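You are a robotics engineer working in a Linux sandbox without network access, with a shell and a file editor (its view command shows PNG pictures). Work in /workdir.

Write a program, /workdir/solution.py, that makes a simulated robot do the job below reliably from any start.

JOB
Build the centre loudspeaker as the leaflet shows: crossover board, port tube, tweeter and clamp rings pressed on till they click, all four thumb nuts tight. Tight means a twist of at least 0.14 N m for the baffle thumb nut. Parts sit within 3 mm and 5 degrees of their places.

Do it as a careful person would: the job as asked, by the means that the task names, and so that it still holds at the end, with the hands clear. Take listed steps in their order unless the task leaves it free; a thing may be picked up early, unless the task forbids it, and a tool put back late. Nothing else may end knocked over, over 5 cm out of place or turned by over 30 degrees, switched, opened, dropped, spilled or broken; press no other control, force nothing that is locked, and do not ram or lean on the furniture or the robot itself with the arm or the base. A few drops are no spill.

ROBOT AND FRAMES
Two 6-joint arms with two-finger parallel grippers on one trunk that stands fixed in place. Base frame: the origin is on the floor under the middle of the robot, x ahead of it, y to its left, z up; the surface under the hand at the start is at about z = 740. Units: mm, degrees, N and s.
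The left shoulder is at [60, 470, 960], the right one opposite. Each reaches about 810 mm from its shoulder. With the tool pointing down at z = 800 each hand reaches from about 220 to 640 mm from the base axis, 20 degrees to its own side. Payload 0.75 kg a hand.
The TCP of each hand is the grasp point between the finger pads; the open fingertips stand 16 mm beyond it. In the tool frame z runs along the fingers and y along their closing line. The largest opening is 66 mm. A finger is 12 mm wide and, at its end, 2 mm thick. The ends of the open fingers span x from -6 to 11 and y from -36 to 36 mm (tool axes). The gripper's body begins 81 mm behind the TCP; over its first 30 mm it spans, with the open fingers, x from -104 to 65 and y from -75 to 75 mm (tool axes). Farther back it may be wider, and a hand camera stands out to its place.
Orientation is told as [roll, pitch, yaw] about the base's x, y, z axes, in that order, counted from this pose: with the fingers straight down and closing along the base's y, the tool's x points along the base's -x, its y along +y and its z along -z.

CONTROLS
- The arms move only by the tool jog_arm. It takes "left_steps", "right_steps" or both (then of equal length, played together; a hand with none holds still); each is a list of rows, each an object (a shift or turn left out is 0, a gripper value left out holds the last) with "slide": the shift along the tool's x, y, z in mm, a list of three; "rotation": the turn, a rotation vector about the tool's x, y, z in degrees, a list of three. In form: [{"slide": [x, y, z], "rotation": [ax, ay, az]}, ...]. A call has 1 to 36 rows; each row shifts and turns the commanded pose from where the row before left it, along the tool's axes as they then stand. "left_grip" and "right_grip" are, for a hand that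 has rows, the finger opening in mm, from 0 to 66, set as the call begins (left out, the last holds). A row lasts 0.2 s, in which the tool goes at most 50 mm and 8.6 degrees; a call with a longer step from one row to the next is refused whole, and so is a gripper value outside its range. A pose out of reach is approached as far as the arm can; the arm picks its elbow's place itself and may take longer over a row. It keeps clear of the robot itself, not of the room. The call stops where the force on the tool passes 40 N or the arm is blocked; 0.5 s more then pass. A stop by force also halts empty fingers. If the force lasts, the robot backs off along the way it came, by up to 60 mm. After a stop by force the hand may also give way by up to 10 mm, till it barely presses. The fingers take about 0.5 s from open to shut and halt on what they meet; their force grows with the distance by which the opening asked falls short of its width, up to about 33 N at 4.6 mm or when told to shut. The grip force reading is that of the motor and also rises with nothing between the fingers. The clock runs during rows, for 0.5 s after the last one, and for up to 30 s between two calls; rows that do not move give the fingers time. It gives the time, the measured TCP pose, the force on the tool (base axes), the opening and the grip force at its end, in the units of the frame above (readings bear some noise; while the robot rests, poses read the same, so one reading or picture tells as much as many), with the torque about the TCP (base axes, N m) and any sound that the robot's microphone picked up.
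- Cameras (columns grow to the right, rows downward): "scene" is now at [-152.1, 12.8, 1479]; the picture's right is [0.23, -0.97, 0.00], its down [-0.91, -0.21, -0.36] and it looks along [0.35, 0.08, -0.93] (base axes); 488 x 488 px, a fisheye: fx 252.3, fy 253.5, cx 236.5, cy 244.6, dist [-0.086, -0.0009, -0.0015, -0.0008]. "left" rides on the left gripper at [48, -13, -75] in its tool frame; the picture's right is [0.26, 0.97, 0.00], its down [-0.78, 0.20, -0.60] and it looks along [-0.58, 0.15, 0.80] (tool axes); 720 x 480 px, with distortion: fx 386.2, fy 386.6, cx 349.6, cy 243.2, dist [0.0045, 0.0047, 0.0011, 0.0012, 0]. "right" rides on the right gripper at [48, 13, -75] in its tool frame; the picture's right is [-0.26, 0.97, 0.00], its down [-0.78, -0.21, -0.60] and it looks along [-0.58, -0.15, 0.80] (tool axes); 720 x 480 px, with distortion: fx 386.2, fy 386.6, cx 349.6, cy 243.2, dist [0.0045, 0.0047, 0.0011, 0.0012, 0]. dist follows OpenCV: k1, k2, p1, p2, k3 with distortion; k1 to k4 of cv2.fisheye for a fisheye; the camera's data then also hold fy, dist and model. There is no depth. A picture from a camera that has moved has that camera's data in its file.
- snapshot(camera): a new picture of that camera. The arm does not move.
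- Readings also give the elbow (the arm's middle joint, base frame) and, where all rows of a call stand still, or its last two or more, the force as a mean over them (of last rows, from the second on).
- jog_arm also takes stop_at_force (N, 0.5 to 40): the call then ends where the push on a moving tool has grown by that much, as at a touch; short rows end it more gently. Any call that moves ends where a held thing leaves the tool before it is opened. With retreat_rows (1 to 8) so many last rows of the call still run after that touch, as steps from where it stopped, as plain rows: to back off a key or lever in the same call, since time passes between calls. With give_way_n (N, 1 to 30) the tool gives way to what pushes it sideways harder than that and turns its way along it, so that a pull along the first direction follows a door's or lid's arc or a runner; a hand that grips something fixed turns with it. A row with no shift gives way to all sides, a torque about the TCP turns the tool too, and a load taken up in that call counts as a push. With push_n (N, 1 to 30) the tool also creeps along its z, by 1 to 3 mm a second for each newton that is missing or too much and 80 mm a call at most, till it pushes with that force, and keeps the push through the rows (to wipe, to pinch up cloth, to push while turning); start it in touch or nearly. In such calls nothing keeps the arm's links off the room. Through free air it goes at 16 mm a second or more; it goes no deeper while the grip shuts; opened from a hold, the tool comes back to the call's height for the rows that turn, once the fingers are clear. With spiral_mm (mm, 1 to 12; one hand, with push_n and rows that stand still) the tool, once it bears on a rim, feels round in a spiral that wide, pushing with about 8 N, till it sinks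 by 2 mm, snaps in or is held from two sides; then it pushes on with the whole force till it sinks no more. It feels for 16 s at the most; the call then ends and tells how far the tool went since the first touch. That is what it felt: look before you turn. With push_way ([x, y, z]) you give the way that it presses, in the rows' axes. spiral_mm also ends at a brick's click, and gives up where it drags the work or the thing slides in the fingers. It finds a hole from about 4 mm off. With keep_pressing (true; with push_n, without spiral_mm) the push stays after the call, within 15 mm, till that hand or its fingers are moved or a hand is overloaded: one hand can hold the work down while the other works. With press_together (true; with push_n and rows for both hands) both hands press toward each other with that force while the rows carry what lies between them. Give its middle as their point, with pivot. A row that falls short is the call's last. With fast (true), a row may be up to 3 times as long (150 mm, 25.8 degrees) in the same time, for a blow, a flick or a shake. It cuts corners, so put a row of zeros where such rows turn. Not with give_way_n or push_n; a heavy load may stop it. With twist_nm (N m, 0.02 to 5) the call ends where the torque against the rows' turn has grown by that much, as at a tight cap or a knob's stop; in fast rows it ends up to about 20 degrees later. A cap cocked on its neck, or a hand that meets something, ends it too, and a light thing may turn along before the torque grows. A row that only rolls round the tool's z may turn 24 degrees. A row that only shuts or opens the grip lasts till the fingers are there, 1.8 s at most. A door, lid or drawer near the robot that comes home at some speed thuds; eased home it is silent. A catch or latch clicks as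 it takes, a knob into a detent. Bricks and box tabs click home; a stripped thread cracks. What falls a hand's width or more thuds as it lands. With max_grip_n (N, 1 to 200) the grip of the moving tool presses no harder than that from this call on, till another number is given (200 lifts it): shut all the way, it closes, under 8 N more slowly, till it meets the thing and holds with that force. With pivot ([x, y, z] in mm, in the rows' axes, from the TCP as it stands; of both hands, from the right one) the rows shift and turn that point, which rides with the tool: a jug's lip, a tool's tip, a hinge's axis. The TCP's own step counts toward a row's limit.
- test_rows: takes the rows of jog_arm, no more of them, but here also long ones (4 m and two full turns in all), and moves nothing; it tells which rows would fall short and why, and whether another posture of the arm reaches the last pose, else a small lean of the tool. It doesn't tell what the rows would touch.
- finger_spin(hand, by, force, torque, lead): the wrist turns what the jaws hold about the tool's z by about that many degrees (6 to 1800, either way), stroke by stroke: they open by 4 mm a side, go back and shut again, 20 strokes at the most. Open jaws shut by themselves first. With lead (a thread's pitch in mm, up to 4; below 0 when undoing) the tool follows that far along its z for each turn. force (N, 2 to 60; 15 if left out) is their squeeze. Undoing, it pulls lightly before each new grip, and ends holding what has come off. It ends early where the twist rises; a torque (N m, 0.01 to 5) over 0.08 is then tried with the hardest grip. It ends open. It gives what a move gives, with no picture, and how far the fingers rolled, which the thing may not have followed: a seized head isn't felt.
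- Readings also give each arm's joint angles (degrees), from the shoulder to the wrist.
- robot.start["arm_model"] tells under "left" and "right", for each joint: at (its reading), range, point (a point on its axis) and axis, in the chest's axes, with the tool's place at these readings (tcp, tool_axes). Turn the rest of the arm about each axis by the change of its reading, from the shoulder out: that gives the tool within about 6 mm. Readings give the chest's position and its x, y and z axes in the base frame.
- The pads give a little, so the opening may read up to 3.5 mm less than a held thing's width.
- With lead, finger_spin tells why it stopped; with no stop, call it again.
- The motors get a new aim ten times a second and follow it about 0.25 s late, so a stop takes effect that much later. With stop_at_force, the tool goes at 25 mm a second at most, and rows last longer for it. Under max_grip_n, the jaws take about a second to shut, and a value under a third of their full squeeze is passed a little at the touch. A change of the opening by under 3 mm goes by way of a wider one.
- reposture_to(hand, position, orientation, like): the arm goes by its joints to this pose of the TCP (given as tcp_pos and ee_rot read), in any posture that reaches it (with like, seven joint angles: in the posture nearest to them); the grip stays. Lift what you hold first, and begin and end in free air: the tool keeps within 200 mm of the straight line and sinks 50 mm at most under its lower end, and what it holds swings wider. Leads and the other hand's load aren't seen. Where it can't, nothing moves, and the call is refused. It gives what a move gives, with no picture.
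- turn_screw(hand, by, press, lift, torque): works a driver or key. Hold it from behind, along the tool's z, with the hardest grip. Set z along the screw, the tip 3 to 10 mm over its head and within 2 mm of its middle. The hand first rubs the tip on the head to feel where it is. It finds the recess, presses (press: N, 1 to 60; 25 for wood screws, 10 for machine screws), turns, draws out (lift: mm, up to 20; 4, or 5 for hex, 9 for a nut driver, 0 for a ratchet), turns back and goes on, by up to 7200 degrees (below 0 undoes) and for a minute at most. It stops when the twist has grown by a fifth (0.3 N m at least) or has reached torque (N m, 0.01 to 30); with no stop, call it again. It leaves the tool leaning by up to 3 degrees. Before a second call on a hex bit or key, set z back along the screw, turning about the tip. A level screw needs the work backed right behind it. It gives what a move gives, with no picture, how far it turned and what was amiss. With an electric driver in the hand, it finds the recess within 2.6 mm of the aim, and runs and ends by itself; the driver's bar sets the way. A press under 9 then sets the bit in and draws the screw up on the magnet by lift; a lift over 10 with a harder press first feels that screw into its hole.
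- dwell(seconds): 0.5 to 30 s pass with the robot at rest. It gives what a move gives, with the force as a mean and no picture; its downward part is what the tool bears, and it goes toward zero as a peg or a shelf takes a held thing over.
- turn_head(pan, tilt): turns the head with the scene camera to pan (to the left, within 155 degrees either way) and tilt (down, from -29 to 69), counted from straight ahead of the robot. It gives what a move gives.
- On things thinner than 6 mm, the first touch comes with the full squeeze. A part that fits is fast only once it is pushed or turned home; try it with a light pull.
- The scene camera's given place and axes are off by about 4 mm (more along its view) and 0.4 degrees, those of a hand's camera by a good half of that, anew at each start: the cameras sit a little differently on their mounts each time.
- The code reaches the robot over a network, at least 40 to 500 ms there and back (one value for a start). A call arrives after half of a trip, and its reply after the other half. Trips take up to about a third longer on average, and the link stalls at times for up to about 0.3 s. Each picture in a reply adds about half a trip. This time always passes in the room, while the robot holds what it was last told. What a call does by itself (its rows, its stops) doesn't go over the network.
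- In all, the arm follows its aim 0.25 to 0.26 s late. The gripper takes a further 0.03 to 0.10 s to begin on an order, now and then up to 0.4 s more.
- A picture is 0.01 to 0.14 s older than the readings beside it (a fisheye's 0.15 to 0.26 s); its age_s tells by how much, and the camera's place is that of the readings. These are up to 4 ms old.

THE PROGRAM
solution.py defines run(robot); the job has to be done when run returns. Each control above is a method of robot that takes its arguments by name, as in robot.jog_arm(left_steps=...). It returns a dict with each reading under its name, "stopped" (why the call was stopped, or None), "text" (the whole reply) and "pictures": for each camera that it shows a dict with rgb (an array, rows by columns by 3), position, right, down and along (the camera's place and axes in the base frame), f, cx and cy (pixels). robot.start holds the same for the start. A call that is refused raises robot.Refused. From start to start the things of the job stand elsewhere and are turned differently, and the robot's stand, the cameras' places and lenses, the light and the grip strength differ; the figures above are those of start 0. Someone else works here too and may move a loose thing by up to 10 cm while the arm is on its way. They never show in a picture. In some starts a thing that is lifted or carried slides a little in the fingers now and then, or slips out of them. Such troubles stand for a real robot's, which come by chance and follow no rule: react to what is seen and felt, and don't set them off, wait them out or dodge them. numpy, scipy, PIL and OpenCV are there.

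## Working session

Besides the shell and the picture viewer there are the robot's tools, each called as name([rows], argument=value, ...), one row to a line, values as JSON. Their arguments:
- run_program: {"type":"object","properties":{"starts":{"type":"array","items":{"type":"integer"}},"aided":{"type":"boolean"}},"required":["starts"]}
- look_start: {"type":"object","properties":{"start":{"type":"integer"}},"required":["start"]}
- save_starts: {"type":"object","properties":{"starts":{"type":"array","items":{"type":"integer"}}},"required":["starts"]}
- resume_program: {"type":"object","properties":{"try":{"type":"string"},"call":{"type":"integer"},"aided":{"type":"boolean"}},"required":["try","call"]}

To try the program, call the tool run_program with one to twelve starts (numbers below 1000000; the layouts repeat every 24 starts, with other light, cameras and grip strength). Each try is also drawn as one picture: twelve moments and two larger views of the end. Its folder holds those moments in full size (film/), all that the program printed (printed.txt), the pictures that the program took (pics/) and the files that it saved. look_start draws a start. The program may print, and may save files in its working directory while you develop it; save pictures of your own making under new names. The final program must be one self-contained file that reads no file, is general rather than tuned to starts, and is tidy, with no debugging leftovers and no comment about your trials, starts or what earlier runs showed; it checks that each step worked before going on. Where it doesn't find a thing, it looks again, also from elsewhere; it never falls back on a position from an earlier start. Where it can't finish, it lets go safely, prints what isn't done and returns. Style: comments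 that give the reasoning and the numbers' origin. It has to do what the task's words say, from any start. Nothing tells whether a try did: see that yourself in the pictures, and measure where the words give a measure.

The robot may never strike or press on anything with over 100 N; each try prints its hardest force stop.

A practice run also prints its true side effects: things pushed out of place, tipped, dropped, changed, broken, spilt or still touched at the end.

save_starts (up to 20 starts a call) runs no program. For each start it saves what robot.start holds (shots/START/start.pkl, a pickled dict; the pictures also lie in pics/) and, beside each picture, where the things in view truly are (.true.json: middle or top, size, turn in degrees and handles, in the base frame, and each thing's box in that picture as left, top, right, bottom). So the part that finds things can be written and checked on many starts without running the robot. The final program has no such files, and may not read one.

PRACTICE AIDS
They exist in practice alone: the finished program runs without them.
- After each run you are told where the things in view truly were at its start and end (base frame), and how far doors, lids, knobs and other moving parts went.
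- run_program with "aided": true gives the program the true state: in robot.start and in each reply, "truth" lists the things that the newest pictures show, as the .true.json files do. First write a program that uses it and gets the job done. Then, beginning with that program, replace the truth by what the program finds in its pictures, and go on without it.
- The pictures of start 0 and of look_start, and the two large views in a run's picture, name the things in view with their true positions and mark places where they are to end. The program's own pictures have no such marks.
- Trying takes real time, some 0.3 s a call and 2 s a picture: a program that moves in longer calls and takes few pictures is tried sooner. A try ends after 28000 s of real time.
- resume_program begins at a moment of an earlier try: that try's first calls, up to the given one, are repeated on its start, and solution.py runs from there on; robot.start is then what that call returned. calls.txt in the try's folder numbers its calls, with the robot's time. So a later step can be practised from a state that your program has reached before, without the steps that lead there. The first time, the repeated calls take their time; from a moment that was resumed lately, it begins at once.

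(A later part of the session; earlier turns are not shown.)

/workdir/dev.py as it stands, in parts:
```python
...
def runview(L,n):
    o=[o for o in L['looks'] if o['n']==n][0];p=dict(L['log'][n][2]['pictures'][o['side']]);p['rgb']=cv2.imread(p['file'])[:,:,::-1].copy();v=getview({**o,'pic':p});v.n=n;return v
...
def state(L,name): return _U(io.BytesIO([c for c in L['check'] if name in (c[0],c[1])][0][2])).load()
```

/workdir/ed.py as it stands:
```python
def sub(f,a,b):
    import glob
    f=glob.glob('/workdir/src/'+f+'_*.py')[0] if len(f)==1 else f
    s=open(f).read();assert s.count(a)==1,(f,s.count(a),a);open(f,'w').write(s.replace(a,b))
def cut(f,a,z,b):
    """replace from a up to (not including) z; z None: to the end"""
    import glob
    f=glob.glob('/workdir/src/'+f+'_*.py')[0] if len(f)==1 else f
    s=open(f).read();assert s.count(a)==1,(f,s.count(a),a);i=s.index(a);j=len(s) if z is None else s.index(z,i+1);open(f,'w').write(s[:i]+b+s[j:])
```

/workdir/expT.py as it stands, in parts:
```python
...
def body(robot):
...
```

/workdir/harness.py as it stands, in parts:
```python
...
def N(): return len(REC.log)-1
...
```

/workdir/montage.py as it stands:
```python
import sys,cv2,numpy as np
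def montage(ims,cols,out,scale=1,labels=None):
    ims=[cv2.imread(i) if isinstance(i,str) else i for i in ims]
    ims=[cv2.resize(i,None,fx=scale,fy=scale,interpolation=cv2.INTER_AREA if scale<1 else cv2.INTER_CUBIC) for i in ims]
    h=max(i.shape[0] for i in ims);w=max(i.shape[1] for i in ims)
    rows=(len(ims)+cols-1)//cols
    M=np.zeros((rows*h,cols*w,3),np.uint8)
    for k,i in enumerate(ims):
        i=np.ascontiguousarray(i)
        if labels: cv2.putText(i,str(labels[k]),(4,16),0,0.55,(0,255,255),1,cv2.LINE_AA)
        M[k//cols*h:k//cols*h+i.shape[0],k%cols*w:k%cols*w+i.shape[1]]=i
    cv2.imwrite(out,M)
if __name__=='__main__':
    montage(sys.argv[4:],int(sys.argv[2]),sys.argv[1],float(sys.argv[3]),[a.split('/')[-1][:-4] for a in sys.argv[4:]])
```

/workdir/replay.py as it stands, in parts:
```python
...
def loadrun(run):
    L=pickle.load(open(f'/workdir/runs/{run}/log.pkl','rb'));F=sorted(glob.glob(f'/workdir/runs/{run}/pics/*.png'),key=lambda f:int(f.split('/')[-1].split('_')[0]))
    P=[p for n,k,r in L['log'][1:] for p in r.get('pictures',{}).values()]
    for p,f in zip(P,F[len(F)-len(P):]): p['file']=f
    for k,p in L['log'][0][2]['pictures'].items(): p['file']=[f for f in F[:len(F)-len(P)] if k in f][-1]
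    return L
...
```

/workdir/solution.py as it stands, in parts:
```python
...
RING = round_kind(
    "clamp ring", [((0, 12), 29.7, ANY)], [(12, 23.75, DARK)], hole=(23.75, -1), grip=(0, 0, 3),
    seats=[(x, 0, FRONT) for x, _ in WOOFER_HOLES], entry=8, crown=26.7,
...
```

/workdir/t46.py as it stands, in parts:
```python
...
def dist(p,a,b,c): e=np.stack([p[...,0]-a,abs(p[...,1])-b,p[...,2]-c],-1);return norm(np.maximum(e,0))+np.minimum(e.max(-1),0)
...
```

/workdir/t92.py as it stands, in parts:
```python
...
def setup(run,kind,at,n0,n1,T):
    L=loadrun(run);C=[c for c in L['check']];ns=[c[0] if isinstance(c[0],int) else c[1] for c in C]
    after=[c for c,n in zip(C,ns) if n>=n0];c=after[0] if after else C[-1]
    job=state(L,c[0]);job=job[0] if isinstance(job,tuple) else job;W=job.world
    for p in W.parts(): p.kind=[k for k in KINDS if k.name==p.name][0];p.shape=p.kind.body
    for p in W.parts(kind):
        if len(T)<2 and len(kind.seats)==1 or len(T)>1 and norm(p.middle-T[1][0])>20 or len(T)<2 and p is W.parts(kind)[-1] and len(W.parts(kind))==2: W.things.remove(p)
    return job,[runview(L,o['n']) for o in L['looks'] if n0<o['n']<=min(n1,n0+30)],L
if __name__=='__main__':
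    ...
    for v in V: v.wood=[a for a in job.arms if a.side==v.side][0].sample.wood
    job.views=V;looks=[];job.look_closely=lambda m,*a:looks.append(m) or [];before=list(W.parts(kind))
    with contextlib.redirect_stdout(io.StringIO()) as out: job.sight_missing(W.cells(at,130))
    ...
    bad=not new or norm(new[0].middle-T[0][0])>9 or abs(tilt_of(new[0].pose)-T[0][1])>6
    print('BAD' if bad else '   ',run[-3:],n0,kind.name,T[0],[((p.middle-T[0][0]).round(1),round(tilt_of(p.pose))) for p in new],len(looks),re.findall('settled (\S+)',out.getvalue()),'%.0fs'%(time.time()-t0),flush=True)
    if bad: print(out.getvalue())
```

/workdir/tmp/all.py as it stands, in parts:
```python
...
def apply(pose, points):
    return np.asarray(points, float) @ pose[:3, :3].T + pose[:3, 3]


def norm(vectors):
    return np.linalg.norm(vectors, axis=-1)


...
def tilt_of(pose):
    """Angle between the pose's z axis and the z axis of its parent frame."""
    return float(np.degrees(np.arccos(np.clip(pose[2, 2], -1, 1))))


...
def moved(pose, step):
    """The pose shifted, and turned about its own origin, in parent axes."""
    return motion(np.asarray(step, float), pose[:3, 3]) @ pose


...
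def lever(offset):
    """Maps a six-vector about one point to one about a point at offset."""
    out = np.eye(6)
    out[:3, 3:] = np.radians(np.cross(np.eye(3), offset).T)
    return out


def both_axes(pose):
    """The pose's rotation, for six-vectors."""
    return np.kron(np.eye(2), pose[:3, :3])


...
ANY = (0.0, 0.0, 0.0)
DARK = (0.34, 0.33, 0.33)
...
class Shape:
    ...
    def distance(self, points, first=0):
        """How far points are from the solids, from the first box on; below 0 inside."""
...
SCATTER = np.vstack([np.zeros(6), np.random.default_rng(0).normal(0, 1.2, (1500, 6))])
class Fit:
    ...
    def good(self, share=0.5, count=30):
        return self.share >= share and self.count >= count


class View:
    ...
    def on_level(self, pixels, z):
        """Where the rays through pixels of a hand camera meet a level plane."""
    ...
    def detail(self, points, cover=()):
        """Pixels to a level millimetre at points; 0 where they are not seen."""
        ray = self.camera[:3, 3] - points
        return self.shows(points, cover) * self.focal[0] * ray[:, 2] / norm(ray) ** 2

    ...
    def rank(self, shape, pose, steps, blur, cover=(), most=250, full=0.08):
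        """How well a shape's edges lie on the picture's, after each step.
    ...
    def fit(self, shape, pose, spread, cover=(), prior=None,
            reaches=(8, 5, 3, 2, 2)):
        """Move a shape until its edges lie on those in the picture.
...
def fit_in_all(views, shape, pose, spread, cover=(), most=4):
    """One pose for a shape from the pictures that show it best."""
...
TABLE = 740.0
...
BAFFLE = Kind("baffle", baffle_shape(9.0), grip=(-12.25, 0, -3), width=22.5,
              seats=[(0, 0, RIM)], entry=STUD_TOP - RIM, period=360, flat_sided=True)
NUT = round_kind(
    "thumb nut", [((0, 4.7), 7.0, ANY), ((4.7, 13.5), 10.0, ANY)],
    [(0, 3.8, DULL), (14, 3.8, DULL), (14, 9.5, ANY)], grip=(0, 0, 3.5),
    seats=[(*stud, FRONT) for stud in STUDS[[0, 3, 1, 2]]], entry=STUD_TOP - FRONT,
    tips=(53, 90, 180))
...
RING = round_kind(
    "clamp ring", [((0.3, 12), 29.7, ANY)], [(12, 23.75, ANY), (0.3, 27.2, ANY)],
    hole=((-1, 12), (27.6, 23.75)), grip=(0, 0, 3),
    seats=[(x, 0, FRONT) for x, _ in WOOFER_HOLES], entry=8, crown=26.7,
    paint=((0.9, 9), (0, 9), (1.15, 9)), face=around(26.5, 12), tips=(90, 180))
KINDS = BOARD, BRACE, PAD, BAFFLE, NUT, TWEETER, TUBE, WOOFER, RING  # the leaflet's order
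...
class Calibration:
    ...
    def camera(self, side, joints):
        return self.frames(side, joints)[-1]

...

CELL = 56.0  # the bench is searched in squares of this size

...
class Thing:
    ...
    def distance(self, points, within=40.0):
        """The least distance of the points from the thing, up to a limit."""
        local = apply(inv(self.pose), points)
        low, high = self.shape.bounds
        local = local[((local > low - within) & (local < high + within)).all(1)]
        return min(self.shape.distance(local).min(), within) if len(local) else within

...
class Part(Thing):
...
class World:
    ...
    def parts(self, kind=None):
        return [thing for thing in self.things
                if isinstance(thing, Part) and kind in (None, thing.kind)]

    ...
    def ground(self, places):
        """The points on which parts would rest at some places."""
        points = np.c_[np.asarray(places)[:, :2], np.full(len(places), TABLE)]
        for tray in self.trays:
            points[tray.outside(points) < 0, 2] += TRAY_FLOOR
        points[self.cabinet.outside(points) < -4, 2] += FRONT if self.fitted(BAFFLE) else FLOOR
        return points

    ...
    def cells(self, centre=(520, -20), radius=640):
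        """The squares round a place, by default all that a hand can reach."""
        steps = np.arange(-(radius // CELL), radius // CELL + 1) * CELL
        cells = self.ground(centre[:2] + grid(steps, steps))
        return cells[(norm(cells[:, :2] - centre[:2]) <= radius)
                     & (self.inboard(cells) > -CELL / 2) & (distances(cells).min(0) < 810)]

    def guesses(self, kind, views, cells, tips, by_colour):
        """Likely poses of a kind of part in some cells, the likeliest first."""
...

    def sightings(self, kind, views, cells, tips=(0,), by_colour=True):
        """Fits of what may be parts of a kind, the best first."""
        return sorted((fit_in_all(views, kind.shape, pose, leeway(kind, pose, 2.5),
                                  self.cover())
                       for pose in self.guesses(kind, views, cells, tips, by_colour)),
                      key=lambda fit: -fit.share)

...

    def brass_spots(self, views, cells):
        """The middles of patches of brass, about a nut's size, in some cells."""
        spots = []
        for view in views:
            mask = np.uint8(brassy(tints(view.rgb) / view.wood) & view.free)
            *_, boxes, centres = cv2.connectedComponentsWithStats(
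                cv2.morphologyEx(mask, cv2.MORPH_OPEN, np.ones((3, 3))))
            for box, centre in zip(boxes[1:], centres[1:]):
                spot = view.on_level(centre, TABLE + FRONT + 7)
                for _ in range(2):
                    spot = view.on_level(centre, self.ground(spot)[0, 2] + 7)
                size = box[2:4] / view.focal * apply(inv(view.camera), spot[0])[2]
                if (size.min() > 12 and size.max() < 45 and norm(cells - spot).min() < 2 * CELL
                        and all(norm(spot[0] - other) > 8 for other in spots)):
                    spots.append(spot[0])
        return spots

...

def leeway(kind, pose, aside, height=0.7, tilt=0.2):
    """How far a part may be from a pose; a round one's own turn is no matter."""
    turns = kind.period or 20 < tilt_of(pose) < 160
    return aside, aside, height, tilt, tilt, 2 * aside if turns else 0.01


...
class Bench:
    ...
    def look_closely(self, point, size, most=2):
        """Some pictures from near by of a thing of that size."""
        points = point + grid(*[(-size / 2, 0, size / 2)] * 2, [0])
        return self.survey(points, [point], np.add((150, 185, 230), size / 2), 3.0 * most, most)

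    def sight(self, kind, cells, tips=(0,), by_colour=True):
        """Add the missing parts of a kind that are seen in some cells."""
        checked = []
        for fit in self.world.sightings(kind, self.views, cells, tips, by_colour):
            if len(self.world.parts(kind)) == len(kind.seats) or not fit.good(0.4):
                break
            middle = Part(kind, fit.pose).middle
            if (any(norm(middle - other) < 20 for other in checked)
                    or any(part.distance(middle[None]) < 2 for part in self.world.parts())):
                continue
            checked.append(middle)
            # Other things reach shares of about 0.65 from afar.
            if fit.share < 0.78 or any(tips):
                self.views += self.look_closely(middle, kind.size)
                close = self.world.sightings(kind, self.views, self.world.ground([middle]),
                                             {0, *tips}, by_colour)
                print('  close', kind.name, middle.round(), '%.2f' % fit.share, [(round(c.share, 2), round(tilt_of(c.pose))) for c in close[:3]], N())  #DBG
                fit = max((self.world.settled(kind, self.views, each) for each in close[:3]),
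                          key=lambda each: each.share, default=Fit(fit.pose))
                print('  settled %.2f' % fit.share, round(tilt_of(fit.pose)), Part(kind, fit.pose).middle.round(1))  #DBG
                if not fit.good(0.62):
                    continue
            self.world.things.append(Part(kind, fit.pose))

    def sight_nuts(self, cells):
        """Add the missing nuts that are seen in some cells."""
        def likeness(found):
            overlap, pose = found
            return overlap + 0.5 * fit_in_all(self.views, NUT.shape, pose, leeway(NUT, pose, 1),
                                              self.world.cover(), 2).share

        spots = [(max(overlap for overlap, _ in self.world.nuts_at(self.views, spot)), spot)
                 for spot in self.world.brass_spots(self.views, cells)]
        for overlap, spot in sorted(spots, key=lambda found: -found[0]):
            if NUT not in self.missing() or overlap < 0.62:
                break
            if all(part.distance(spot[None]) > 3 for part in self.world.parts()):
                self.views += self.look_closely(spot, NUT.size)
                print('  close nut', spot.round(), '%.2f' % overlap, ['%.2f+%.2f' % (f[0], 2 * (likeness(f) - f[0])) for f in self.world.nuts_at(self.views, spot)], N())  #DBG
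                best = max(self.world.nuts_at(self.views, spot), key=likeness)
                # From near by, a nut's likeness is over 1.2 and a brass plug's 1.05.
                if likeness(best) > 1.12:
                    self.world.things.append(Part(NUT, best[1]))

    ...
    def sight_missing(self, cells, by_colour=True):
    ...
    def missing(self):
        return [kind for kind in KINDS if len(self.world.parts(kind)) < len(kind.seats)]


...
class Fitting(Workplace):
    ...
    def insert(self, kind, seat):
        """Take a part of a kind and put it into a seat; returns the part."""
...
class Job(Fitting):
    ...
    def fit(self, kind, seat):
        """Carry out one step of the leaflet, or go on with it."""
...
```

```bash
cd /workdir && grep -n -A8 "^def lever\|^def both_axes\|^def moved\|^def motion" src/a_geometry* && python3 - <<'E'
from ed import *
cut('h','    def sightings(','    def brass_spots','''    def sightings(self, kind, views, poses):
        """Fits of a kind of part near some poses, the best first."""
        fits = sorted((fit_in_all(views, kind.shape, pose, leeway(kind, pose, 2.5), self.cover())
                       for pose in poses), key=lambda fit: -fit.share)
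        fits[:5] = [self.settled(kind, views, fit) for fit in fits[:5]]
        return sorted(fits, key=lambda fit: -fit.share)

    def settled(self, kind, views, fit):
        """A fit, or a much better one in which the part lies aslant on a rim."""
        pose, cover, middle = fit.pose, self.cover(), Part(kind, fit.pose).middle
        nearest = sorted(views, key=lambda view: view.detail(middle[None], cover)[0])[-4:]
        for scale, blur in SCHEDULE:
            carry = lever(pose[:3, 3] - Part(kind, pose).middle) @ both_axes(pose)
            steps = SCATTER[:700] * scale * (3, 3, 3, 8, 8, 5 * bool(kind.period)) @ carry.T
            scores = sum(view.rank(kind.shape, pose, steps, blur, cover, 120, FULL)
                         for view in nearest)
            pose = moved(pose, steps[scores.argmax()])
        aslant = fit_in_all(views, kind.shape, pose, leeway(kind, pose, 1.5, 1.5, 2), cover)
        print('    aslant %.2f %d -> %.2f %d' % (fit.share, tilt_of(fit.pose), aslant.share, tilt_of(aslant.pose)), Part(kind, aslant.pose).middle.round())  #DBG
        return aslant if aslant.good(max(fit.share + 0.12, 0.68)) else fit

''')
sub('h','CELL = 56.0','SCHEDULE=((1,4.0),(.7,2.0),(.5,2.0),(.3,2.0));FULL=0.05\nCELL = 56.0')
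sub('k','self.world.sightings(kind, self.views, cells, tips, by_colour):','''self.world.sightings(
                kind, self.views, self.world.guesses(kind, self.views, cells, tips, by_colour)):''')
cut('k','            if fit.share < 0.78 or any(tips):','                if not fit.good(0.62):','''            if fit.share < 0.78 or tilt_of(fit.pose) > 2:
                self.views += self.look_closely(middle, kind.size)
                print('  close', kind.name, middle.round(), '%.2f' % fit.share, N())  #DBG
                fit, *_ = self.world.sightings(kind, self.views, [fit.pose] + self.world.guesses(
                    kind, self.views, self.world.ground([middle]), {0, *tips}, by_colour))
                print('  settled %.2f' % fit.share, round(tilt_of(fit.pose)), Part(kind, fit.pose).middle.round(1))  #DBG
''')
s=open('t92.py').read()
s=s.replace("job.views=V;looks=[];job.look_closely=lambda m,*a:looks.append(m) or [];","""dist=lambda v:norm(v.on_level(np.array([350.,200]),760)[0]-v.camera[:3,3])
    k=([j for j,v in enumerate(V) if dist(v)<245]+[7])[0];job.views=V[:min(k,7)];looks=[]
    job.look_closely=lambda m,*a:looks.append(m) or sorted([v for v in V if v not in job.views and v.detail(m[None])[0]>1.2],key=lambda v:-v.detail(m[None])[0])[:2]
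    """).replace("'settled (","r'settled (").replace("min(n1,n0+30)","n1")
open('t92.py','w').write(s)
E
export OMP_NUM_THREADS=1; A="132/380 134/199 143/450 132/623 133/340 134/355 135/265 136/333 138/182 138/431 140/381 138/705 139/296 140/658"; (timeout 560 python3 t92.py 0 $A > tmp/a.txt & timeout 560 python3 t92.py 1 $A; wait; cat tmp/a.txt)
```

```text
96:def motion(step, about=(0, 0, 0)):
97-    """Pose of a six-vector: a shift, and a turn about a point."""
98-    pose = rot(step[3:6])
99-    about = np.asarray(about, float)
100-    pose[:3, 3] = about + step[:3] - pose[:3, :3] @ about
101-    return pose
102-
103-
104:def moved(pose, step):
105-    """The pose shifted, and turned about its own origin, in parent axes."""
106-    return motion(np.asarray(step, float), pose[:3, 3]) @ pose
107-
108-
109-def difference(goal, pose):
110-    """The six-vector for which moved(pose, step) is goal."""
111-    return np.r_[goal[:3, 3] - pose[:3, 3], turn_of(goal @ inv(pose))]
112-
--
124:def lever(offset):
125-    """Maps a six-vector about one point to one about a point at offset."""
126-    out = np.eye(6)
127-    out[:3, 3:] = np.radians(np.cross(np.eye(3), offset).T)
128-    return out
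129-
130-
131:def both_axes(pose):
132-    """The pose's rotation, for six-vectors."""
133-    return np.kron(np.eye(2), pose[:3, :3])
134-
135-
136-def grid(*axes):
137-    """All combinations of the given values, one to a row."""
138-    return np.array(list(itertools.product(*axes)), float)
139-
    132 380 woofer ([479.0, -418.0, 767.0], 91) [(array([ 0.3, -2.8, -0.5]), 91)] 1 ['0.78'] 14s
    134 199 woofer ([504.0, -410.0, 772.0], 87) [(array([-3.2,  1. , -1.1]), 87)] 1 ['0.80'] 13s
    138 705 woofer ([414.0, -396.0, 769.0], 175) [(array([ 2.3, -1.3, -1.7]), 175)] 1 ['0.75'] 15s
    139 296 tweeter ([675.0, -202.0, 758.0], 72) [(array([-2.1, -7.7,  0.1]), 72)] 2 ['0.38', '0.84'] 16s
    140 658 port tube ([418.0, -433.0, 760.0], 70) [(array([-1.9,  0.8, -2.8]), 69)] 1 ['0.70'] 13s
BAD 143 450 clamp ring ([562.0, -424.0, 754.0], 164) [(array([ 39.1, 121.1,  16.1]), 105)] 1 ['0.68'] 13s
    aslant 0.33 0 -> 0.30 7 [ 585. -258.  740.]
    aslant 0.31 0 -> 0.35 33 [ 461. -392.  744.]
    aslant 0.31 0 -> 0.48 6 [ 564. -416.  755.]
    aslant 0.31 0 -> 0.36 20 [ 576. -391.  742.]
    aslant 0.28 0 -> 0.32 26 [ 512. -397.  749.]
    aslant 0.56 89 -> 0.62 92 [ 604. -311.  769.]
    aslant 0.55 89 -> 0.64 91 [ 604. -366.  769.]
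    aslant 0.46 90 -> 0.61 75 [ 564. -422.  756.]
    aslant 0.45 89 -> 0.52 102 [ 564. -419.  758.]
    aslant 0.43 89 -> 0.60 90 [ 604. -346.  770.]
  close clamp ring [ 603. -306.  770.] 0.56 0
    aslant 0.40 89 -> 0.68 105 [ 601. -303.  770.]
    aslant 0.29 89 -> 0.19 80 [ 586. -293.  772.]
    aslant 0.25 89 -> 0.27 88 [ 578. -278.  782.]
    aslant 0.21 90 -> 0.24 84 [ 564. -272.  782.]
    aslant 0.21 0 -> 0.24 38 [ 569. -303.  751.]
  settled 0.68 105 [ 601.1 -302.9  770.1]

    132 623 clamp ring ([436.0, -342.0, 776.0], 90) [(array([ 0.6, -2. , -0.4]), 90)] 1 ['0.87'] 16s
    133 340 woofer ([578.0, -288.0, 773.0], 171) [(array([3.5, 1.9, 0.1]), 171)] 1 ['0.69'] 15s
    134 355 woofer ([406.0, -398.0, 772.0], 168) [(array([-3.6, -0.1, -3.2]), 169)] 1 ['0.74'] 13s
    135 265 tweeter ([367.0, -155.0, 764.0], 72) [(array([-3. , -1.4,  0.6]), 72)] 5 ['0.48', '0.38', '0.37', '0.34', '0.84'] 19s
    136 333 tweeter ([459.0, -329.0, 765.0], 63) [(array([ 1.4,  1.5, -0.1]), 61)] 2 ['0.37', '0.78'] 16s
    138 182 woofer ([500.0, -422.0, 768.0], 92) [(array([ 3.1, -0.9, -1.1]), 92)] 1 ['0.73'] 15s
    138 431 tweeter ([564.0, -379.0, 764.0], 72) [(array([ 2.3, -0.1, -1.2]), 70)] 3 ['0.35', '0.28', '0.76'] 18s
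BAD 140 381 clamp ring ([446.0, -398.0, 758.0], 177) [(array([-2.6,  1.8, -6. ]), 0)] 1 ['0.63'] 6s
    aslant 0.45 0 -> 0.61 17 [ 444. -395.  752.]
    aslant 0.35 0 -> 0.38 21 [ 496. -391.  744.]
    aslant 0.32 0 -> 0.33 26 [ 505. -390.  739.]
    aslant 0.30 0 -> 0.34 15 [ 500. -298.  744.]
    aslant 0.29 0 -> 0.28 9 [ 524. -262.  752.]
  close clamp ring [ 440. -389.  752.] 0.45 0
    aslant 0.63 0 -> 0.63 18 [ 444. -398.  758.]
    aslant 0.35 0 -> 0.39 57 [ 408. -390.  738.]
    aslant 0.20 0 -> 0.24 48 [ 405. -366.  750.]
  settled 0.63 0 [ 443.4 -396.2  752. ]
```

```bash
cd /workdir && grep -h "  close" runs/036_*/out.txt | grep -v nut | cut -c1-120 | head -40; python3 - <<'E'
from ed import *
sub('h','SCHEDULE=((1,4.0),(.7,2.0),(.5,2.0),(.3,2.0));FULL=0.05\n','')
sub('h','in SCHEDULE:','in ((1, 4.0), (0.7, 2.0), (0.5, 2.0), (0.3, 2.0)):')
sub('h','blur, cover, 120, FULL)','blur, cover, most=120, full=0.05)')
sub('h','max(fit.share + 0.12, 0.68)','max(fit.share + 0.1, proof(kind) + 0.04)')
sub('h','def leeway(','''def proof(kind):
    """The share of a part's edges that nothing else matches from near by.

    A ring on its edge shows little more than two lines, as a tray's rim does.
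    """
    return 0.72 if kind is RING else 0.62


def leeway(''')
sub('k','if not fit.good(0.62):\n                    continue','if not fit.good(proof(kind)):\n                    continue')
E
cat > t93.py <<'E'
"""replay the first search"""
from dev import *
import re
for run in sorted(glob.glob('runs/03[68]_*'))[int(sys.argv[1])::2]:
    L=loadrun(run[5:]);get=lambda n:(lambda j:j[0] if isinstance(j,tuple) else j)(state(L,n));job=get('find_parts');W=job.world
    n0,n1=[[c[0] if isinstance(c[0],int) else c[1] for c in L['check'] if k in c[:2]][0] for k in ('calibrate','find_parts')]
    for p in W.parts(): p.kind=[k for k in KINDS if k.name==p.name][0];p.shape=p.kind.body
    old=[p for p in W.parts() if p.kind not in (BAFFLE,NUT)]
    for p in old: W.things.remove(p)
    V=[runview(L,o['n']) for o in L['looks'] if o['n']<=n1];looks={o['n']:o for o in L['looks']}
    for v in V:
        v.wood=[a for a in job.arms if a.side==v.side][0].sample.wood
        if v.n<=n0: v.camera=job.calibration.camera(v.side,looks[v.n]['joints'])
    dist=lambda v:norm(v.on_level(np.array([350.,200]),760)[0]-v.camera[:3,3])
    job.views=[v for v in V if v.n<=n0 or dist(v)>290];seen=[];t0=time.time()
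    job.look_closely=lambda m,*a:seen.append(m) or sorted([v for v in V if v not in job.views and v.detail(m[None])[0]>1.2],key=lambda v:-v.detail(m[None])[0])[:2]
    with contextlib.redirect_stdout(io.StringIO()) as out: job.sight_missing(W.cells())
    d=[min([norm(q.middle-p.middle)+abs(tilt_of(q.pose)-tilt_of(p.pose))/2 for q in W.parts(p.kind)]+[999]) for p in old]
    print(run[-3:],'%.0fs'%(time.time()-t0),[(p.name,round(x,1)) for p,x in zip(old,d) if x>1.5],[l.strip() for l in out.getvalue().splitlines() if 'aslant' not in l],flush=True)
    A=np.array(re.findall(r'aslant (\S+) \S+ -> (\S+)',out.getvalue()),float);print('    gains',[tuple(a) for a in A.tolist() if a[1]>max(a[0]+.08,.6)])
E
export OMP_NUM_THREADS=1; (timeout 570 python3 t93.py 0 > tmp/a.txt & timeout 570 python3 t93.py 1; wait; cat tmp/a.txt)
```

```text
  close woofer [633.  61. 761.] 0.72 [(0.75, 0)] 71
  close woofer [ 539. -225.  767.] 0.60 [(0.8, 0)] 76
  close woofer [ 306. -235.  762.] 0.69 [(0.79, 0)] 73
  close woofer [ 625. -127.  761.] 0.65 [(0.73, 0)] 77
  close woofer [ 310. -326.  762.] 0.75 [(0.83, 0)] 73
  close woofer [342.  51. 761.] 0.74 [(0.82, 0)] 77
  close woofer [ 702. -160.  760.] 0.60 [(0.79, 0)] 73
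  close woofer [345. 106. 761.] 0.75 [(0.84, 0)] 73
  close woofer [ 617. -222.  761.] 0.57 [(0.39, 0)] 78
  close woofer [ 670. -306.  761.] 0.59 [(0.78, 0)] 128
  close woofer [ 503. -152.  767.] 0.61 [(0.77, 0)] 72
  close woofer [ 640. -217.  761.] 0.57 [(0.8, 0)] 76
  close woofer [456.  42. 761.] 0.75 [(0.83, 0)] 71
  close woofer [ 313. -221.  761.] 0.61 [(0.76, 0)] 76
  close woofer [ 413. -240.  767.] 0.72 [(0.82, 0)] 72
  close woofer [ 439. -329.  767.] 0.67 [(0.77, 0)] 76
  close woofer [627.  87. 761.] 0.68 [(0.73, 0)] 72
  close woofer [359. -51. 767.] 0.60 [(0.82, 0)] 76
  close woofer [480. -73. 768.] 0.73 [(0.74, 0)] 72
  close woofer [310. -64. 762.] 0.58 [(0.82, 0)] 76
  close woofer [309. -64. 761.] 0.74 [(0.81, 0)] 1090
  close woofer [457.  41. 761.] 0.76 [(0.84, 0)] 71
  close woofer [ 315. -221.  761.] 0.62 [(0.77, 0)] 76
Traceback (most recent call last):
  File "/workdir/t93.py", line 13, in <module>
    if v.n<=n0: v.camera=job.calibration.camera(v.side,looks[v.n]['joints'])
                                                       ~~~~~~~~~~^^^^^^^^^^
KeyError: 'joints'
Traceback (most recent call last):
  File "/workdir/t93.py", line 13, in <module>
    if v.n<=n0: v.camera=job.calibration.camera(v.side,looks[v.n]['joints'])
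                                                       ~~~~~~~~~~^^^^^^^^^^
KeyError: 'joints'
```

```bash
cd /workdir && grep -n "looks" harness.py; grep -n "def look" -A16 src/i_arm*; grep -n "joint angles" src/*
```

```text
69:        if not fake: _pk.dump(dict(log=REC.log,check=CHECK,fits=FITS,looks=LOOKS,moves=MOVES),open('log.pkl','wb'))
74:    def look(self):
75-        """A picture from the hand camera, with its calibrated pose."""
76-        view = View(self.robot.snapshot(camera=self.side)["pictures"][self.side])
77-        self.joints = inverse(self.side,
78-                              view.given @ inv(self.calibration.mounts[self.side]))
79-        view.side, view.joints, view.wood = self.side, self.joints, self.sample.wood
80-        view.camera = self.calibration.camera(self.side, self.joints)
81-        view.free = clear_of_fingers(view, self.mount, self.gap)
82-        return view
83-
84-    def find_fingers(self, views):
85-        """Learn where the camera sits from the open fingers in its pictures."""
86-        mount = self.calibration.mounts[self.side] @ motion(
87-            self.calibration.errors[self.side][6])
88-        shifts = []
89-        for view in views:
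90-            view = copy.copy(view)
```

```bash
cd /workdir && sed -i "s/looks\[v.n\]\['joints'\]/inverse(v.side,v.given@inv(job.calibration.mounts[v.side]))/" t93.py; export OMP_NUM_THREADS=1; (timeout 570 python3 t93.py 0 > tmp/a.txt & timeout 570 python3 t93.py 1; wait; cat tmp/a.txt)
```

```text
Traceback (most recent call last):
  File "/workdir/t93.py", line 17, in <module>
    with contextlib.redirect_stdout(io.StringIO()) as out: job.sight_missing(W.cells())
                                                           ~~~~~~~~~~~~~~~~~^^^^^^^^^^^
  File "/workdir/tmp/all.py", line 2062, in sight_missing
    self.sight(kind, cells, kind.tips if tipped else (0,), by_colour)
    ~~~~~~~~~~^^^^^^^^^^^^^^^^^^^^^^^^^^^^^^^^^^^^^^^^^^^^^^^^^^^^^^^
  File "/workdir/tmp/all.py", line 1997, in sight
    kind, self.views, self.world.guesses(kind, self.views, cells, tips, by_colour)):
                      ~~~~~~~~~~~~~~~~~~^^^^^^^^^^^^^^^^^^^^^^^^^^^^^^^^^^^^^^^^^^
  File "/workdir/tmp/all.py", line 1248, in guesses
    details = np.array([view.detail(corners.reshape(-1, 3), cover).reshape(-1, 9)
                        ~~~~~~~~~~~^^^^^^^^^^^^^^^^^^^^^^^^^^^^^^^
  File "/workdir/tmp/all.py", line 499, in detail
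    return self.shows(points, cover) * self.focal[0] * ray[:, 2] / norm(ray) ** 2
           ~~~~~~~~~~^^^^^^^^^^^^^^^
  File "/workdir/tmp/all.py", line 492, in shows
    seen[seen] = ~shape.hides(apply(inv(pose), points[seen]),
                  ~~~~~~~~~~~^^^^^^^^^^^^^^^^^^^^^^^^^^^^^^^^
                              apply(inv(pose), self.camera[:3, 3]), 1.5)
                              ^^^^^^^^^^^^^^^^^^^^^^^^^^^^^^^^^^^^^^^^^^
  File "/workdir/tmp/all.py", line 305, in hides
    if self.hole:
       ^^^^^^^^^
AttributeError: 'Shape' object has no attribute 'hole'
Traceback (most recent call last):
  File "/workdir/t93.py", line 17, in <module>
    with contextlib.redirect_stdout(io.StringIO()) as out: job.sight_missing(W.cells())
                                                           ~~~~~~~~~~~~~~~~~^^^^^^^^^^^
  File "/workdir/tmp/all.py", line 2062, in sight_missing
    self.sight(kind, cells, kind.tips if tipped else (0,), by_colour)
    ~~~~~~~~~~^^^^^^^^^^^^^^^^^^^^^^^^^^^^^^^^^^^^^^^^^^^^^^^^^^^^^^^
  File "/workdir/tmp/all.py", line 1997, in sight
    kind, self.views, self.world.guesses(kind, self.views, cells, tips, by_colour)):
                      ~~~~~~~~~~~~~~~~~~^^^^^^^^^^^^^^^^^^^^^^^^^^^^^^^^^^^^^^^^^^
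  File "/workdir/tmp/all.py", line 1248, in guesses
    details = np.array([view.detail(corners.reshape(-1, 3), cover).reshape(-1, 9)
                        ~~~~~~~~~~~^^^^^^^^^^^^^^^^^^^^^^^^^^^^^^^
  File "/workdir/tmp/all.py", line 499, in detail
    return self.shows(points, cover) * self.focal[0] * ray[:, 2] / norm(ray) ** 2
           ~~~~~~~~~~^^^^^^^^^^^^^^^
  File "/workdir/tmp/all.py", line 492, in shows
    seen[seen] = ~shape.hides(apply(inv(pose), points[seen]),
                  ~~~~~~~~~~~^^^^^^^^^^^^^^^^^^^^^^^^^^^^^^^^
  File "/workdir/tmp/all.py", line 305, in hides
    if self.hole:
       ^^^^^^^^^
AttributeError: 'Shape' object has no attribute 'hole'
```

```bash
cd /workdir && sed -i "s/^import re$/import re;Shape.hole=None/" t93.py; export OMP_NUM_THREADS=1; (timeout 570 python3 t93.py 0 > tmp/a.txt & timeout 570 python3 t93.py 1; wait; cat tmp/a.txt)
```

```text
101 101s [('clamp ring', np.float64(1.7)), ('clamp ring', np.float64(160.1))] ['close clamp ring [ 410. -320.  752.] 0.70 0', 'settled 0.71 0 [ 409.9 -321.1  752.7]', 'close clamp ring [521. 335. 775.] 0.50 0', 'settled 0.56 90 [514.2 336.6 775.6]', 'close clamp ring [ 338. -255.  775.] 0.49 0', 'settled 0.36 90 [ 338.5 -285.5  775.6]', 'close clamp ring [ 337. -356.  776.] 0.45 0', 'settled 0.49 90 [ 337.1 -349.7  775.8]', 'close clamp ring [763. 298. 769.] 0.44 0', 'settled 0.58 90 [778.3 291.8 769.8]', 'close clamp ring [ 705. -112.  769.] 0.43 0', 'settled 0.45 90 [ 704.4 -111.3  768.8]', 'close clamp ring [ 398. -336.  775.] 0.43 0', 'settled 0.58 0 [ 409.8 -320.5  752.5]', 'close clamp ring [ 413. -317.  752.] 0.42 0', 'settled 0.71 0 [ 409.9 -321.1  752.6]', 'close clamp ring [579. 257. 776.] 0.41 0', 'settled 0.42 90 [579.1 256.7 775.7]']
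    gains [(0.44, 0.74), (0.41, 0.82), (0.41, 0.86), (0.63, 0.98), (0.35, 0.66), (0.49, 0.63), (0.34, 0.64), (0.58, 0.7)]
103 75s [('clamp ring', np.float64(293.8))] ['close woofer [ 702. -159.  760.] 0.74 0', 'settled 0.91 0 [ 701.4 -157.7  761.2]', 'close clamp ring [ 482. -344.  746.] 0.72 0', 'settled 0.72 0 [ 481.9 -344.4  745.8]', 'close clamp ring [730. 354. 747.] 0.43 0', 'settled 0.42 0 [732.7 349.3 747.2]', 'close clamp ring [ 460. -360.  769.] 0.57 0', 'settled 0.71 0 [ 482.  -344.   745.5]', 'close clamp ring [ 338. -112.  770.] 0.49 0', 'settled 0.79 95 [ 341.6 -143.2  771. ]']
    gains [(0.54, 0.84), (0.35, 0.61), (0.24, 0.71), (0.47, 0.75), (0.31, 0.79)]
107 54s [] ['close woofer [ 503. -152.  767.] 0.74 0', 'settled 0.94 0 [ 502.7 -150.5  766.3]', 'close woofer [ 640. -217.  761.] 0.68 0', 'settled 0.94 0 [ 639.3 -215.6  759.9]']
    gains [(0.57, 0.98), (0.52, 0.64), (0.47, 0.78)]
110 56s [] ['close clamp ring [ 316. -414.  752.] 0.77 0', 'settled 0.77 0 [ 316.3 -414.1  752.5]']
    gains [(0.6, 0.76), (0.45, 0.68)]
117 62s [] ['close woofer [310. -65. 762.] 0.77 0', 'settled 0.97 0 [310.5 -65.8 760.7]', 'close clamp ring [ 688. -260.  746.] 0.69 0', 'settled 0.73 0 [ 687.9 -258.4  746. ]']
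    gains [(0.47, 0.88), (0.8, 0.9), (0.39, 0.76)]
t96 105s [('clamp ring', np.float64(206.8))] ['close clamp ring [ 512. -200.  752.] 0.74 0', 'settled 0.82 0 [ 511.7 -199.1  752.6]', 'close clamp ring [ 490. -410.  746.] 0.56 0', 'settled 0.57 0 [ 490.  -410.7  745.8]', 'close clamp ring [ 621. -288.  752.] 0.43 0', 'settled 0.27 0 [ 621.  -288.7  751.8]', 'close clamp ring [747. -61. 770.] 0.56 0', 'settled 0.56 90 [746.9 -60.7 770. ]', 'close clamp ring [ 477. -423.  769.] 0.54 0', 'settled 0.56 0 [ 490.  -410.2  745.8]', 'close clamp ring [432. -68. 770.] 0.51 0', 'settled 0.49 90 [432.1 -68.7 769.9]', 'close clamp ring [530. 394. 776.] 0.48 0', 'settled 0.50 90 [530.5 393.7 776.6]', 'close clamp ring [ 491. -404.  745.] 0.47 0', 'settled 0.56 0 [ 490.1 -410.4  745.9]', 'close clamp ring [ 383. -274.  776.] 0.46 0', 'settled 0.33 90 [ 383.8 -272.7  775.6]', 'close clamp ring [718. 289. 770.] 0.43 0', 'settled 0.47 90 [728.6 290.2 769.7]', 'close clamp ring [ 384. -166.  770.] 0.42 0', 'settled 0.80 102 [ 371.8 -193.7  770.2]']
    gains [(0.52, 0.64), (0.47, 0.8), (0.45, 0.64), (0.43, 0.62), (0.35, 0.96), (0.22, 0.96), (0.56, 0.68), (0.55, 0.74), (0.4, 0.67), (0.57, 0.68), (0.56, 0.66), (0.55, 0.67), (0.51, 0.61), (0.53, 0.65), (0.56, 0.68), (0.49, 0.67), (0.35, 0.67), (0.32, 0.67), (0.56, 0.75), (0.41, 0.7), (0.4, 0.68), (0.36, 0.68), (0.29, 0.8), (0.26, 0.71)]
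133 109s [('clamp ring', np.float64(219.2))] ['close clamp ring [ 507. -189.  752.] 0.71 0', 'settled 0.77 0 [ 507.3 -189.4  752.5]', 'close clamp ring [ 666. -342.  746.] 0.68 0', 'settled 0.70 0 [ 666.1 -341.8  745.6]', 'close clamp ring [716. 281. 770.] 0.63 0', 'settled 0.61 90 [716.4 280.7 769.7]', 'close clamp ring [350. 479. 770.] 0.55 0', 'settled 0.55 90 [349.6 479.7 775.5]', 'close clamp ring [703. 320. 770.] 0.54 0', 'settled 0.53 90 [721.5 299.  769.8]', 'close clamp ring [345. 450. 769.] 0.50 0', 'settled 0.54 90 [347.4 462.7 769.2]', 'close clamp ring [ 602. -159.  776.] 0.49 0', 'settled 0.54 90 [ 602.4 -129.4  769.7]', 'close clamp ring [ 665. -338.  745.] 0.48 0', 'settled 0.67 0 [ 666.1 -341.6  745.8]', 'close clamp ring [718. 345. 770.] 0.48 0', 'settled 0.51 90 [704.6 325.4 769.5]', 'close clamp ring [338. 395. 769.] 0.47 0', 'settled 0.50 90 [341.6 420.8 770.5]', 'close clamp ring [ 657. -370.  770.] 0.46 0', 'settled 0.70 0 [ 665.9 -341.9  745.8]', 'close clamp ring [ 511. -218.  776.] 0.40 0', 'settled 0.42 90 [ 514.5 -213.9  775.8]']
100 61s [] ['close woofer [ 539. -225.  767.] 0.75 0', 'settled 0.94 0 [ 538.3 -225.5  767.9]', 'close clamp ring [623. -30. 746.] 0.77 0', 'settled 0.77 0 [622.7 -30.4 746.3]']
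    gains [(0.52, 0.67), (0.27, 0.61), (0.44, 0.83), (0.59, 0.96)]
102 58s [('clamp ring', np.float64(220.0))] ['close clamp ring [756. 236. 732.] 0.83 0', 'settled 0.80 35 [753.4 243.6 733.4]', 'close clamp ring [ 720. -297.  746.] 0.77 0', 'settled 0.78 0 [ 720.2 -296.8  746.4]']
    gains [(0.86, 0.96), (0.58, 0.67), (0.47, 0.72), (0.33, 0.83), (0.7, 0.8)]
104 84s [('clamp ring', np.float64(335.5))] ['close woofer [ 670. -306.  761.] 0.69 0', 'settled 0.94 0 [ 669.3 -306.4  762.9]', 'close clamp ring [ 400. -398.  746.] 0.71 0', 'settled 0.71 0 [ 400.1 -397.9  746.1]', 'close clamp ring [ 699. -153.  769.] 0.53 0', 'settled 0.44 90 [ 692.4 -152.4  769.3]', 'close clamp ring [709. 259. 770.] 0.49 0', 'settled 0.79 72 [717.6 253.  754. ]']
    gains [(0.46, 0.65), (0.62, 0.94), (0.54, 0.69), (0.53, 0.94), (0.46, 0.83), (0.76, 0.92), (0.69, 0.79), (0.66, 0.95), (0.49, 0.73), (0.45, 0.71), (0.44, 0.65), (0.47, 0.79)]
109 86s [('clamp ring', np.float64(220.4))] ['close woofer [ 313. -221.  761.] 0.73 0', 'settled 0.95 0 [ 313.8 -221.5  759.4]', 'close clamp ring [ 665. -341.  746.] 0.72 0', 'settled 0.72 0 [ 664.7 -341.1  745.9]', 'close clamp ring [ 505. -194.  751.] 0.55 0', 'settled 0.58 0 [ 505.  -190.5  752. ]', 'close clamp ring [567. 399. 776.] 0.66 0', 'settled 0.67 90 [566.5 399.2 775.6]', 'close clamp ring [ 505. -193.  752.] 0.59 0', 'settled 0.60 180 [ 504.6 -192.9  752.2]', 'close clamp ring [ 504. -218.  775.] 0.45 0', 'settled 0.61 180 [ 504.3 -192.9  752.1]', 'close clamp ring [ 611. -100.  770.] 0.42 0', 'settled 0.43 90 [ 602.  -125.9  775.9]']
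    gains [(0.58, 0.67), (0.45, 0.68), (0.53, 0.63), (0.54, 0.64), (0.43, 0.63)]
115 57s [] []
    gains [(0.62, 0.81), (0.45, 0.62), (0.42, 0.67)]
t85 112s [('clamp ring', 999), ('clamp ring', 999), ('felt pad', np.float64(2.6))] ['close woofer [ 314. -221.  761.] 0.77 0', 'settled 0.96 0 [ 314.7 -221.3  760. ]', 'close clamp ring [ 507. -190.  751.] 0.69 0', 'settled 0.67 0 [ 506.7 -189.9  751.9]', 'close clamp ring [ 667. -342.  746.] 0.67 0', 'settled 0.67 0 [ 666.5 -341.6  746.3]', 'close clamp ring [715. 322. 746.] 0.45 0', 'settled 0.44 0 [714.6 322.2 746.5]', 'close clamp ring [ 507. -194.  753.] 0.62 0', 'settled 0.69 0 [ 506.9 -190.3  752.3]', 'close clamp ring [ 613. -140.  770.] 0.56 0', 'settled 0.55 90 [ 613.2 -168.   769.7]', 'close clamp ring [ 613. -190.  770.] 0.51 0', 'settled 0.51 90 [ 613.4 -189.9  769.7]', 'close clamp ring [ 345. -298.  776.] 0.50 0', 'settled 0.46 90 [ 344.4 -297.5  776. ]', 'close clamp ring [ 667. -340.  745.] 0.50 0', 'settled 0.67 0 [ 666.6 -341.5  746.2]', 'close clamp ring [ 660. -366.  770.] 0.47 0', 'settled 0.67 0 [ 666.6 -341.5  746.2]', 'close clamp ring [ 506. -218.  775.] 0.46 0', 'settled 0.68 0 [ 507.1 -190.2  752.3]', 'close clamp ring [568. 399. 776.] 0.43 0', 'settled 0.44 90 [567.5 399.2 775.5]']
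    gains [(0.61, 0.73), (0.51, 0.88), (0.58, 0.71), (0.58, 0.96), (0.51, 0.65), (0.51, 0.67), (0.51, 0.61), (0.5, 0.62), (0.42, 0.62), (0.34, 0.65)]
132 59s [] ['close clamp ring [ 507. -482.  746.] 0.66 0', 'settled 0.73 0 [ 506.7 -481.3  746. ]']
```

```bash
cd /workdir && python3 - <<'E'
from ed import *
sub('f','''[((0.3, 12), 29.7, ANY)], [(12, 23.75, ANY), (0.3, 27.2, ANY)],''','''[((0, 12), 29.7, ANY)], [(12, 23.75, DARK)],''')
cut('h','def proof(','def leeway(','')
cut('h','    def sightings(','    def brass_spots','''    def sightings(self, kind, views, poses):
        """Fits of a kind of part near some poses, the best first."""
        return sorted((fit_in_all(views, kind.shape, pose, leeway(kind, pose, 2.5), self.cover())
                       for pose in poses), key=lambda fit: -fit.share)

    def aslant(self, kind, views, pose):
        """The fit near a pose of a part that is free to rise and to tilt."""
        cover, middle = self.cover(), Part(kind, pose).middle
        nearest = sorted(views, key=lambda view: view.detail(middle[None], cover)[0])[-4:]
        for scale, blur in ((1, 4.0), (0.7, 2.0), (0.5, 2.0), (0.3, 2.0)):
            carry = lever(pose[:3, 3] - Part(kind, pose).middle) @ both_axes(pose)
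            steps = SCATTER[:700] * scale * (3, 3, 3, 8, 8, 5 * bool(kind.period)) @ carry.T
            scores = sum(view.rank(kind.shape, pose, steps, blur, cover, most=120, full=0.05)
                         for view in nearest)
            pose = moved(pose, steps[scores.argmax()])
        return fit_in_all(views, kind.shape, pose, leeway(kind, pose, 1.5, 1.5, 2), cover)

    def settled(self, kind, views, fits):
        """The first of some fits, or a much better one of a part that lies on a rim."""
        def credible(fit):
            lowest = apply(fit.pose, kind.body.samples[:, :3])[:, 2].min()
            # A ring on its edge shows little more than two lines, as any rim does.
            on_edge = kind is RING and 45 < tilt_of(fit.pose) < 135
            return fit.good(max(fits[0].share + 0.1, 0.67)) and lowest > TABLE - 3 and not on_edge

        others = (self.aslant(kind, views, fit.pose) for fit in fits[:5] if not fits[0].good(0.8))
        return max(filter(credible, others), key=lambda fit: fit.share, default=fits[0])

''')
cut('k','    def sight(','    def sight_nuts','''    def sight(self, kind, cells, tips=(0,), by_colour=True):
        """Add the missing parts of a kind that are seen in some cells."""
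        world, checked = self.world, []
        fits = world.sightings(kind, self.views,
                               world.guesses(kind, self.views, cells, tips, by_colour))
        if fits and any(tips):
            fits.insert(0, world.settled(kind, self.views, fits))
        for fit in fits:
            if kind not in self.missing() or not fit.good(0.4):
                break
            middle = Part(kind, fit.pose).middle
            if (any(norm(middle - other) < 20 for other in checked)
                    or any(part.distance(middle[None]) < 2 for part in world.parts())):
                continue
            checked.append(middle)
            # Other things reach shares of about 0.65 from afar.
            if fit.share < 0.78 or any(tips):
                self.views += self.look_closely(middle, kind.size)
                print('  close', kind.name, middle.round(), '%.2f' % fit.share, N())  #DBG
                poses = [fit.pose] + world.guesses(kind, self.views, world.ground([middle]),
                                                   {0, *tips}, by_colour)
                fit = world.settled(kind, self.views, world.sightings(kind, self.views, poses))
                print('  settled %.2f' % fit.share, round(tilt_of(fit.pose)), Part(kind, fit.pose).middle.round(1))  #DBG
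                if not fit.good(0.62):
                    continue
            world.things.append(Part(kind, fit.pose))

''')
E
sed -i "s/^    A=np.array(re.findall.*//" t93.py
export OMP_NUM_THREADS=1; (timeout 300 python3 t93.py 0 > tmp/a.txt & timeout 300 python3 t93.py 1; wait; cat tmp/a.txt); A="132/380 134/199 143/450 132/623 133/340 134/355 135/265 136/333 138/182 138/431 140/381 138/705 139/296 140/658 132/300 137/339 140/261 135/346"; (timeout 250 python3 t92.py 0 $A > tmp/a.txt & timeout 250 python3 t92.py 1 $A; wait; cat tmp/a.txt)
```

```text
101 46s [] []
103 44s [] ['close woofer [ 702. -159.  760.] 0.74 0', 'settled 0.91 0 [ 701.4 -157.7  761.2]']
107 43s [] ['close woofer [ 503. -152.  767.] 0.74 0', 'settled 0.94 0 [ 502.7 -150.5  766.3]', 'close woofer [ 640. -217.  761.] 0.68 0', 'settled 0.94 0 [ 639.3 -215.6  759.9]']
110 49s [] []
117 47s [] ['close woofer [310. -65. 762.] 0.77 0', 'settled 0.97 0 [310.5 -65.8 760.7]']
t96 40s [] []
100 47s [] ['close woofer [ 539. -225.  767.] 0.75 0', 'settled 0.94 0 [ 538.3 -225.5  767.9]']
102 45s [] []
104 50s [] ['close woofer [ 670. -306.  761.] 0.69 0', 'settled 0.94 0 [ 669.3 -306.4  762.9]']
109 48s [] ['close woofer [ 313. -221.  761.] 0.73 0', 'settled 0.95 0 [ 313.8 -221.5  759.4]']
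115 43s [] []
t85 45s [] ['close woofer [ 314. -221.  761.] 0.77 0', 'settled 0.96 0 [ 314.7 -221.3  760. ]']
    132 380 woofer ([479.0, -418.0, 767.0], 91) [(array([ 0.3, -2.8, -0.8]), 90)] 1 ['0.75'] 14s
    134 199 woofer ([504.0, -410.0, 772.0], 87) [(array([-3.2,  1. , -1.1]), 87)] 1 ['0.80'] 12s
    135 346 tweeter ([619.0, -357.0, 758.0], 72) [(array([-2.2, -1.1,  0.2]), 72)] 2 ['0.50', '0.82'] 7s
    137 339 clamp ring ([456.0, -94.0, 752.0], 180) [(array([-1.9, -3.5,  0.9]), 178)] 2 ['0.57', '0.68'] 16s
    138 705 woofer ([414.0, -396.0, 769.0], 175) [(array([ 2.4, -1.8, -4.4]), 175)] 1 ['0.69'] 14s
    139 296 tweeter ([675.0, -202.0, 758.0], 72) [(array([-2.1, -7.7,  0.1]), 72)] 2 ['0.38', '0.84'] 9s
BAD 140 261 tweeter ([483.0, -430.0, 757.0], 25) [] 2 ['0.53', '0.40'] 15s
  close tweeter [ 484. -431.  753.] 0.59 0
  settled 0.53 0 [ 483.3 -430.8  752.6]
  close tweeter [ 412. -384.  757.] 0.41 0
  settled 0.40 180 [ 416.8 -379.1  757.6]

    140 658 port tube ([418.0, -433.0, 760.0], 70) [(array([-2.4,  0.9, -1.2]), 72)] 1 ['0.64'] 12s
BAD 143 450 clamp ring ([562.0, -424.0, 754.0], 164) [] 1 ['0.34'] 9s
  close clamp ring [ 616. -271.  776.] 0.45 0
  settled 0.34 90 [ 604.1 -298.8  775.7]

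    132 300 clamp ring ([462.0, -375.0, 775.0], 90) [(array([ 0.9, -1.9,  0.4]), 90)] 1 ['0.69'] 15s
    132 623 clamp ring ([436.0, -342.0, 776.0], 90) [(array([ 0.4, -1.9, -1.1]), 90)] 1 ['0.70'] 13s
    133 340 woofer ([578.0, -288.0, 773.0], 171) [(array([3.5, 1.9, 0.1]), 171)] 1 ['0.69'] 15s
    134 355 woofer ([406.0, -398.0, 772.0], 168) [(array([-3.5,  0.3, -0.2]), 169)] 1 ['0.66'] 13s
    135 265 tweeter ([367.0, -155.0, 764.0], 72) [(array([-3. , -1.4,  0.6]), 72)] 5 ['0.48', '0.38', '0.37', '0.34', '0.84'] 13s
    136 333 tweeter ([459.0, -329.0, 765.0], 63) [(array([ 1.4,  1.5, -0.1]), 61)] 2 ['0.37', '0.78'] 14s
    138 182 woofer ([500.0, -422.0, 768.0], 92) [(array([ 3.1, -0.7, -1.7]), 90)] 1 ['0.71'] 14s
    138 431 tweeter ([564.0, -379.0, 764.0], 72) [(array([ 2.4,  0. , -0.9]), 71)] 3 ['0.35', '0.28', '0.76'] 16s
BAD 140 381 clamp ring ([446.0, -398.0, 758.0], 177) [] 1 ['0.53'] 10s
  close clamp ring [ 440. -391.  752.] 0.43 0
  settled 0.53 0 [ 444.4 -398.6  751.7]
```

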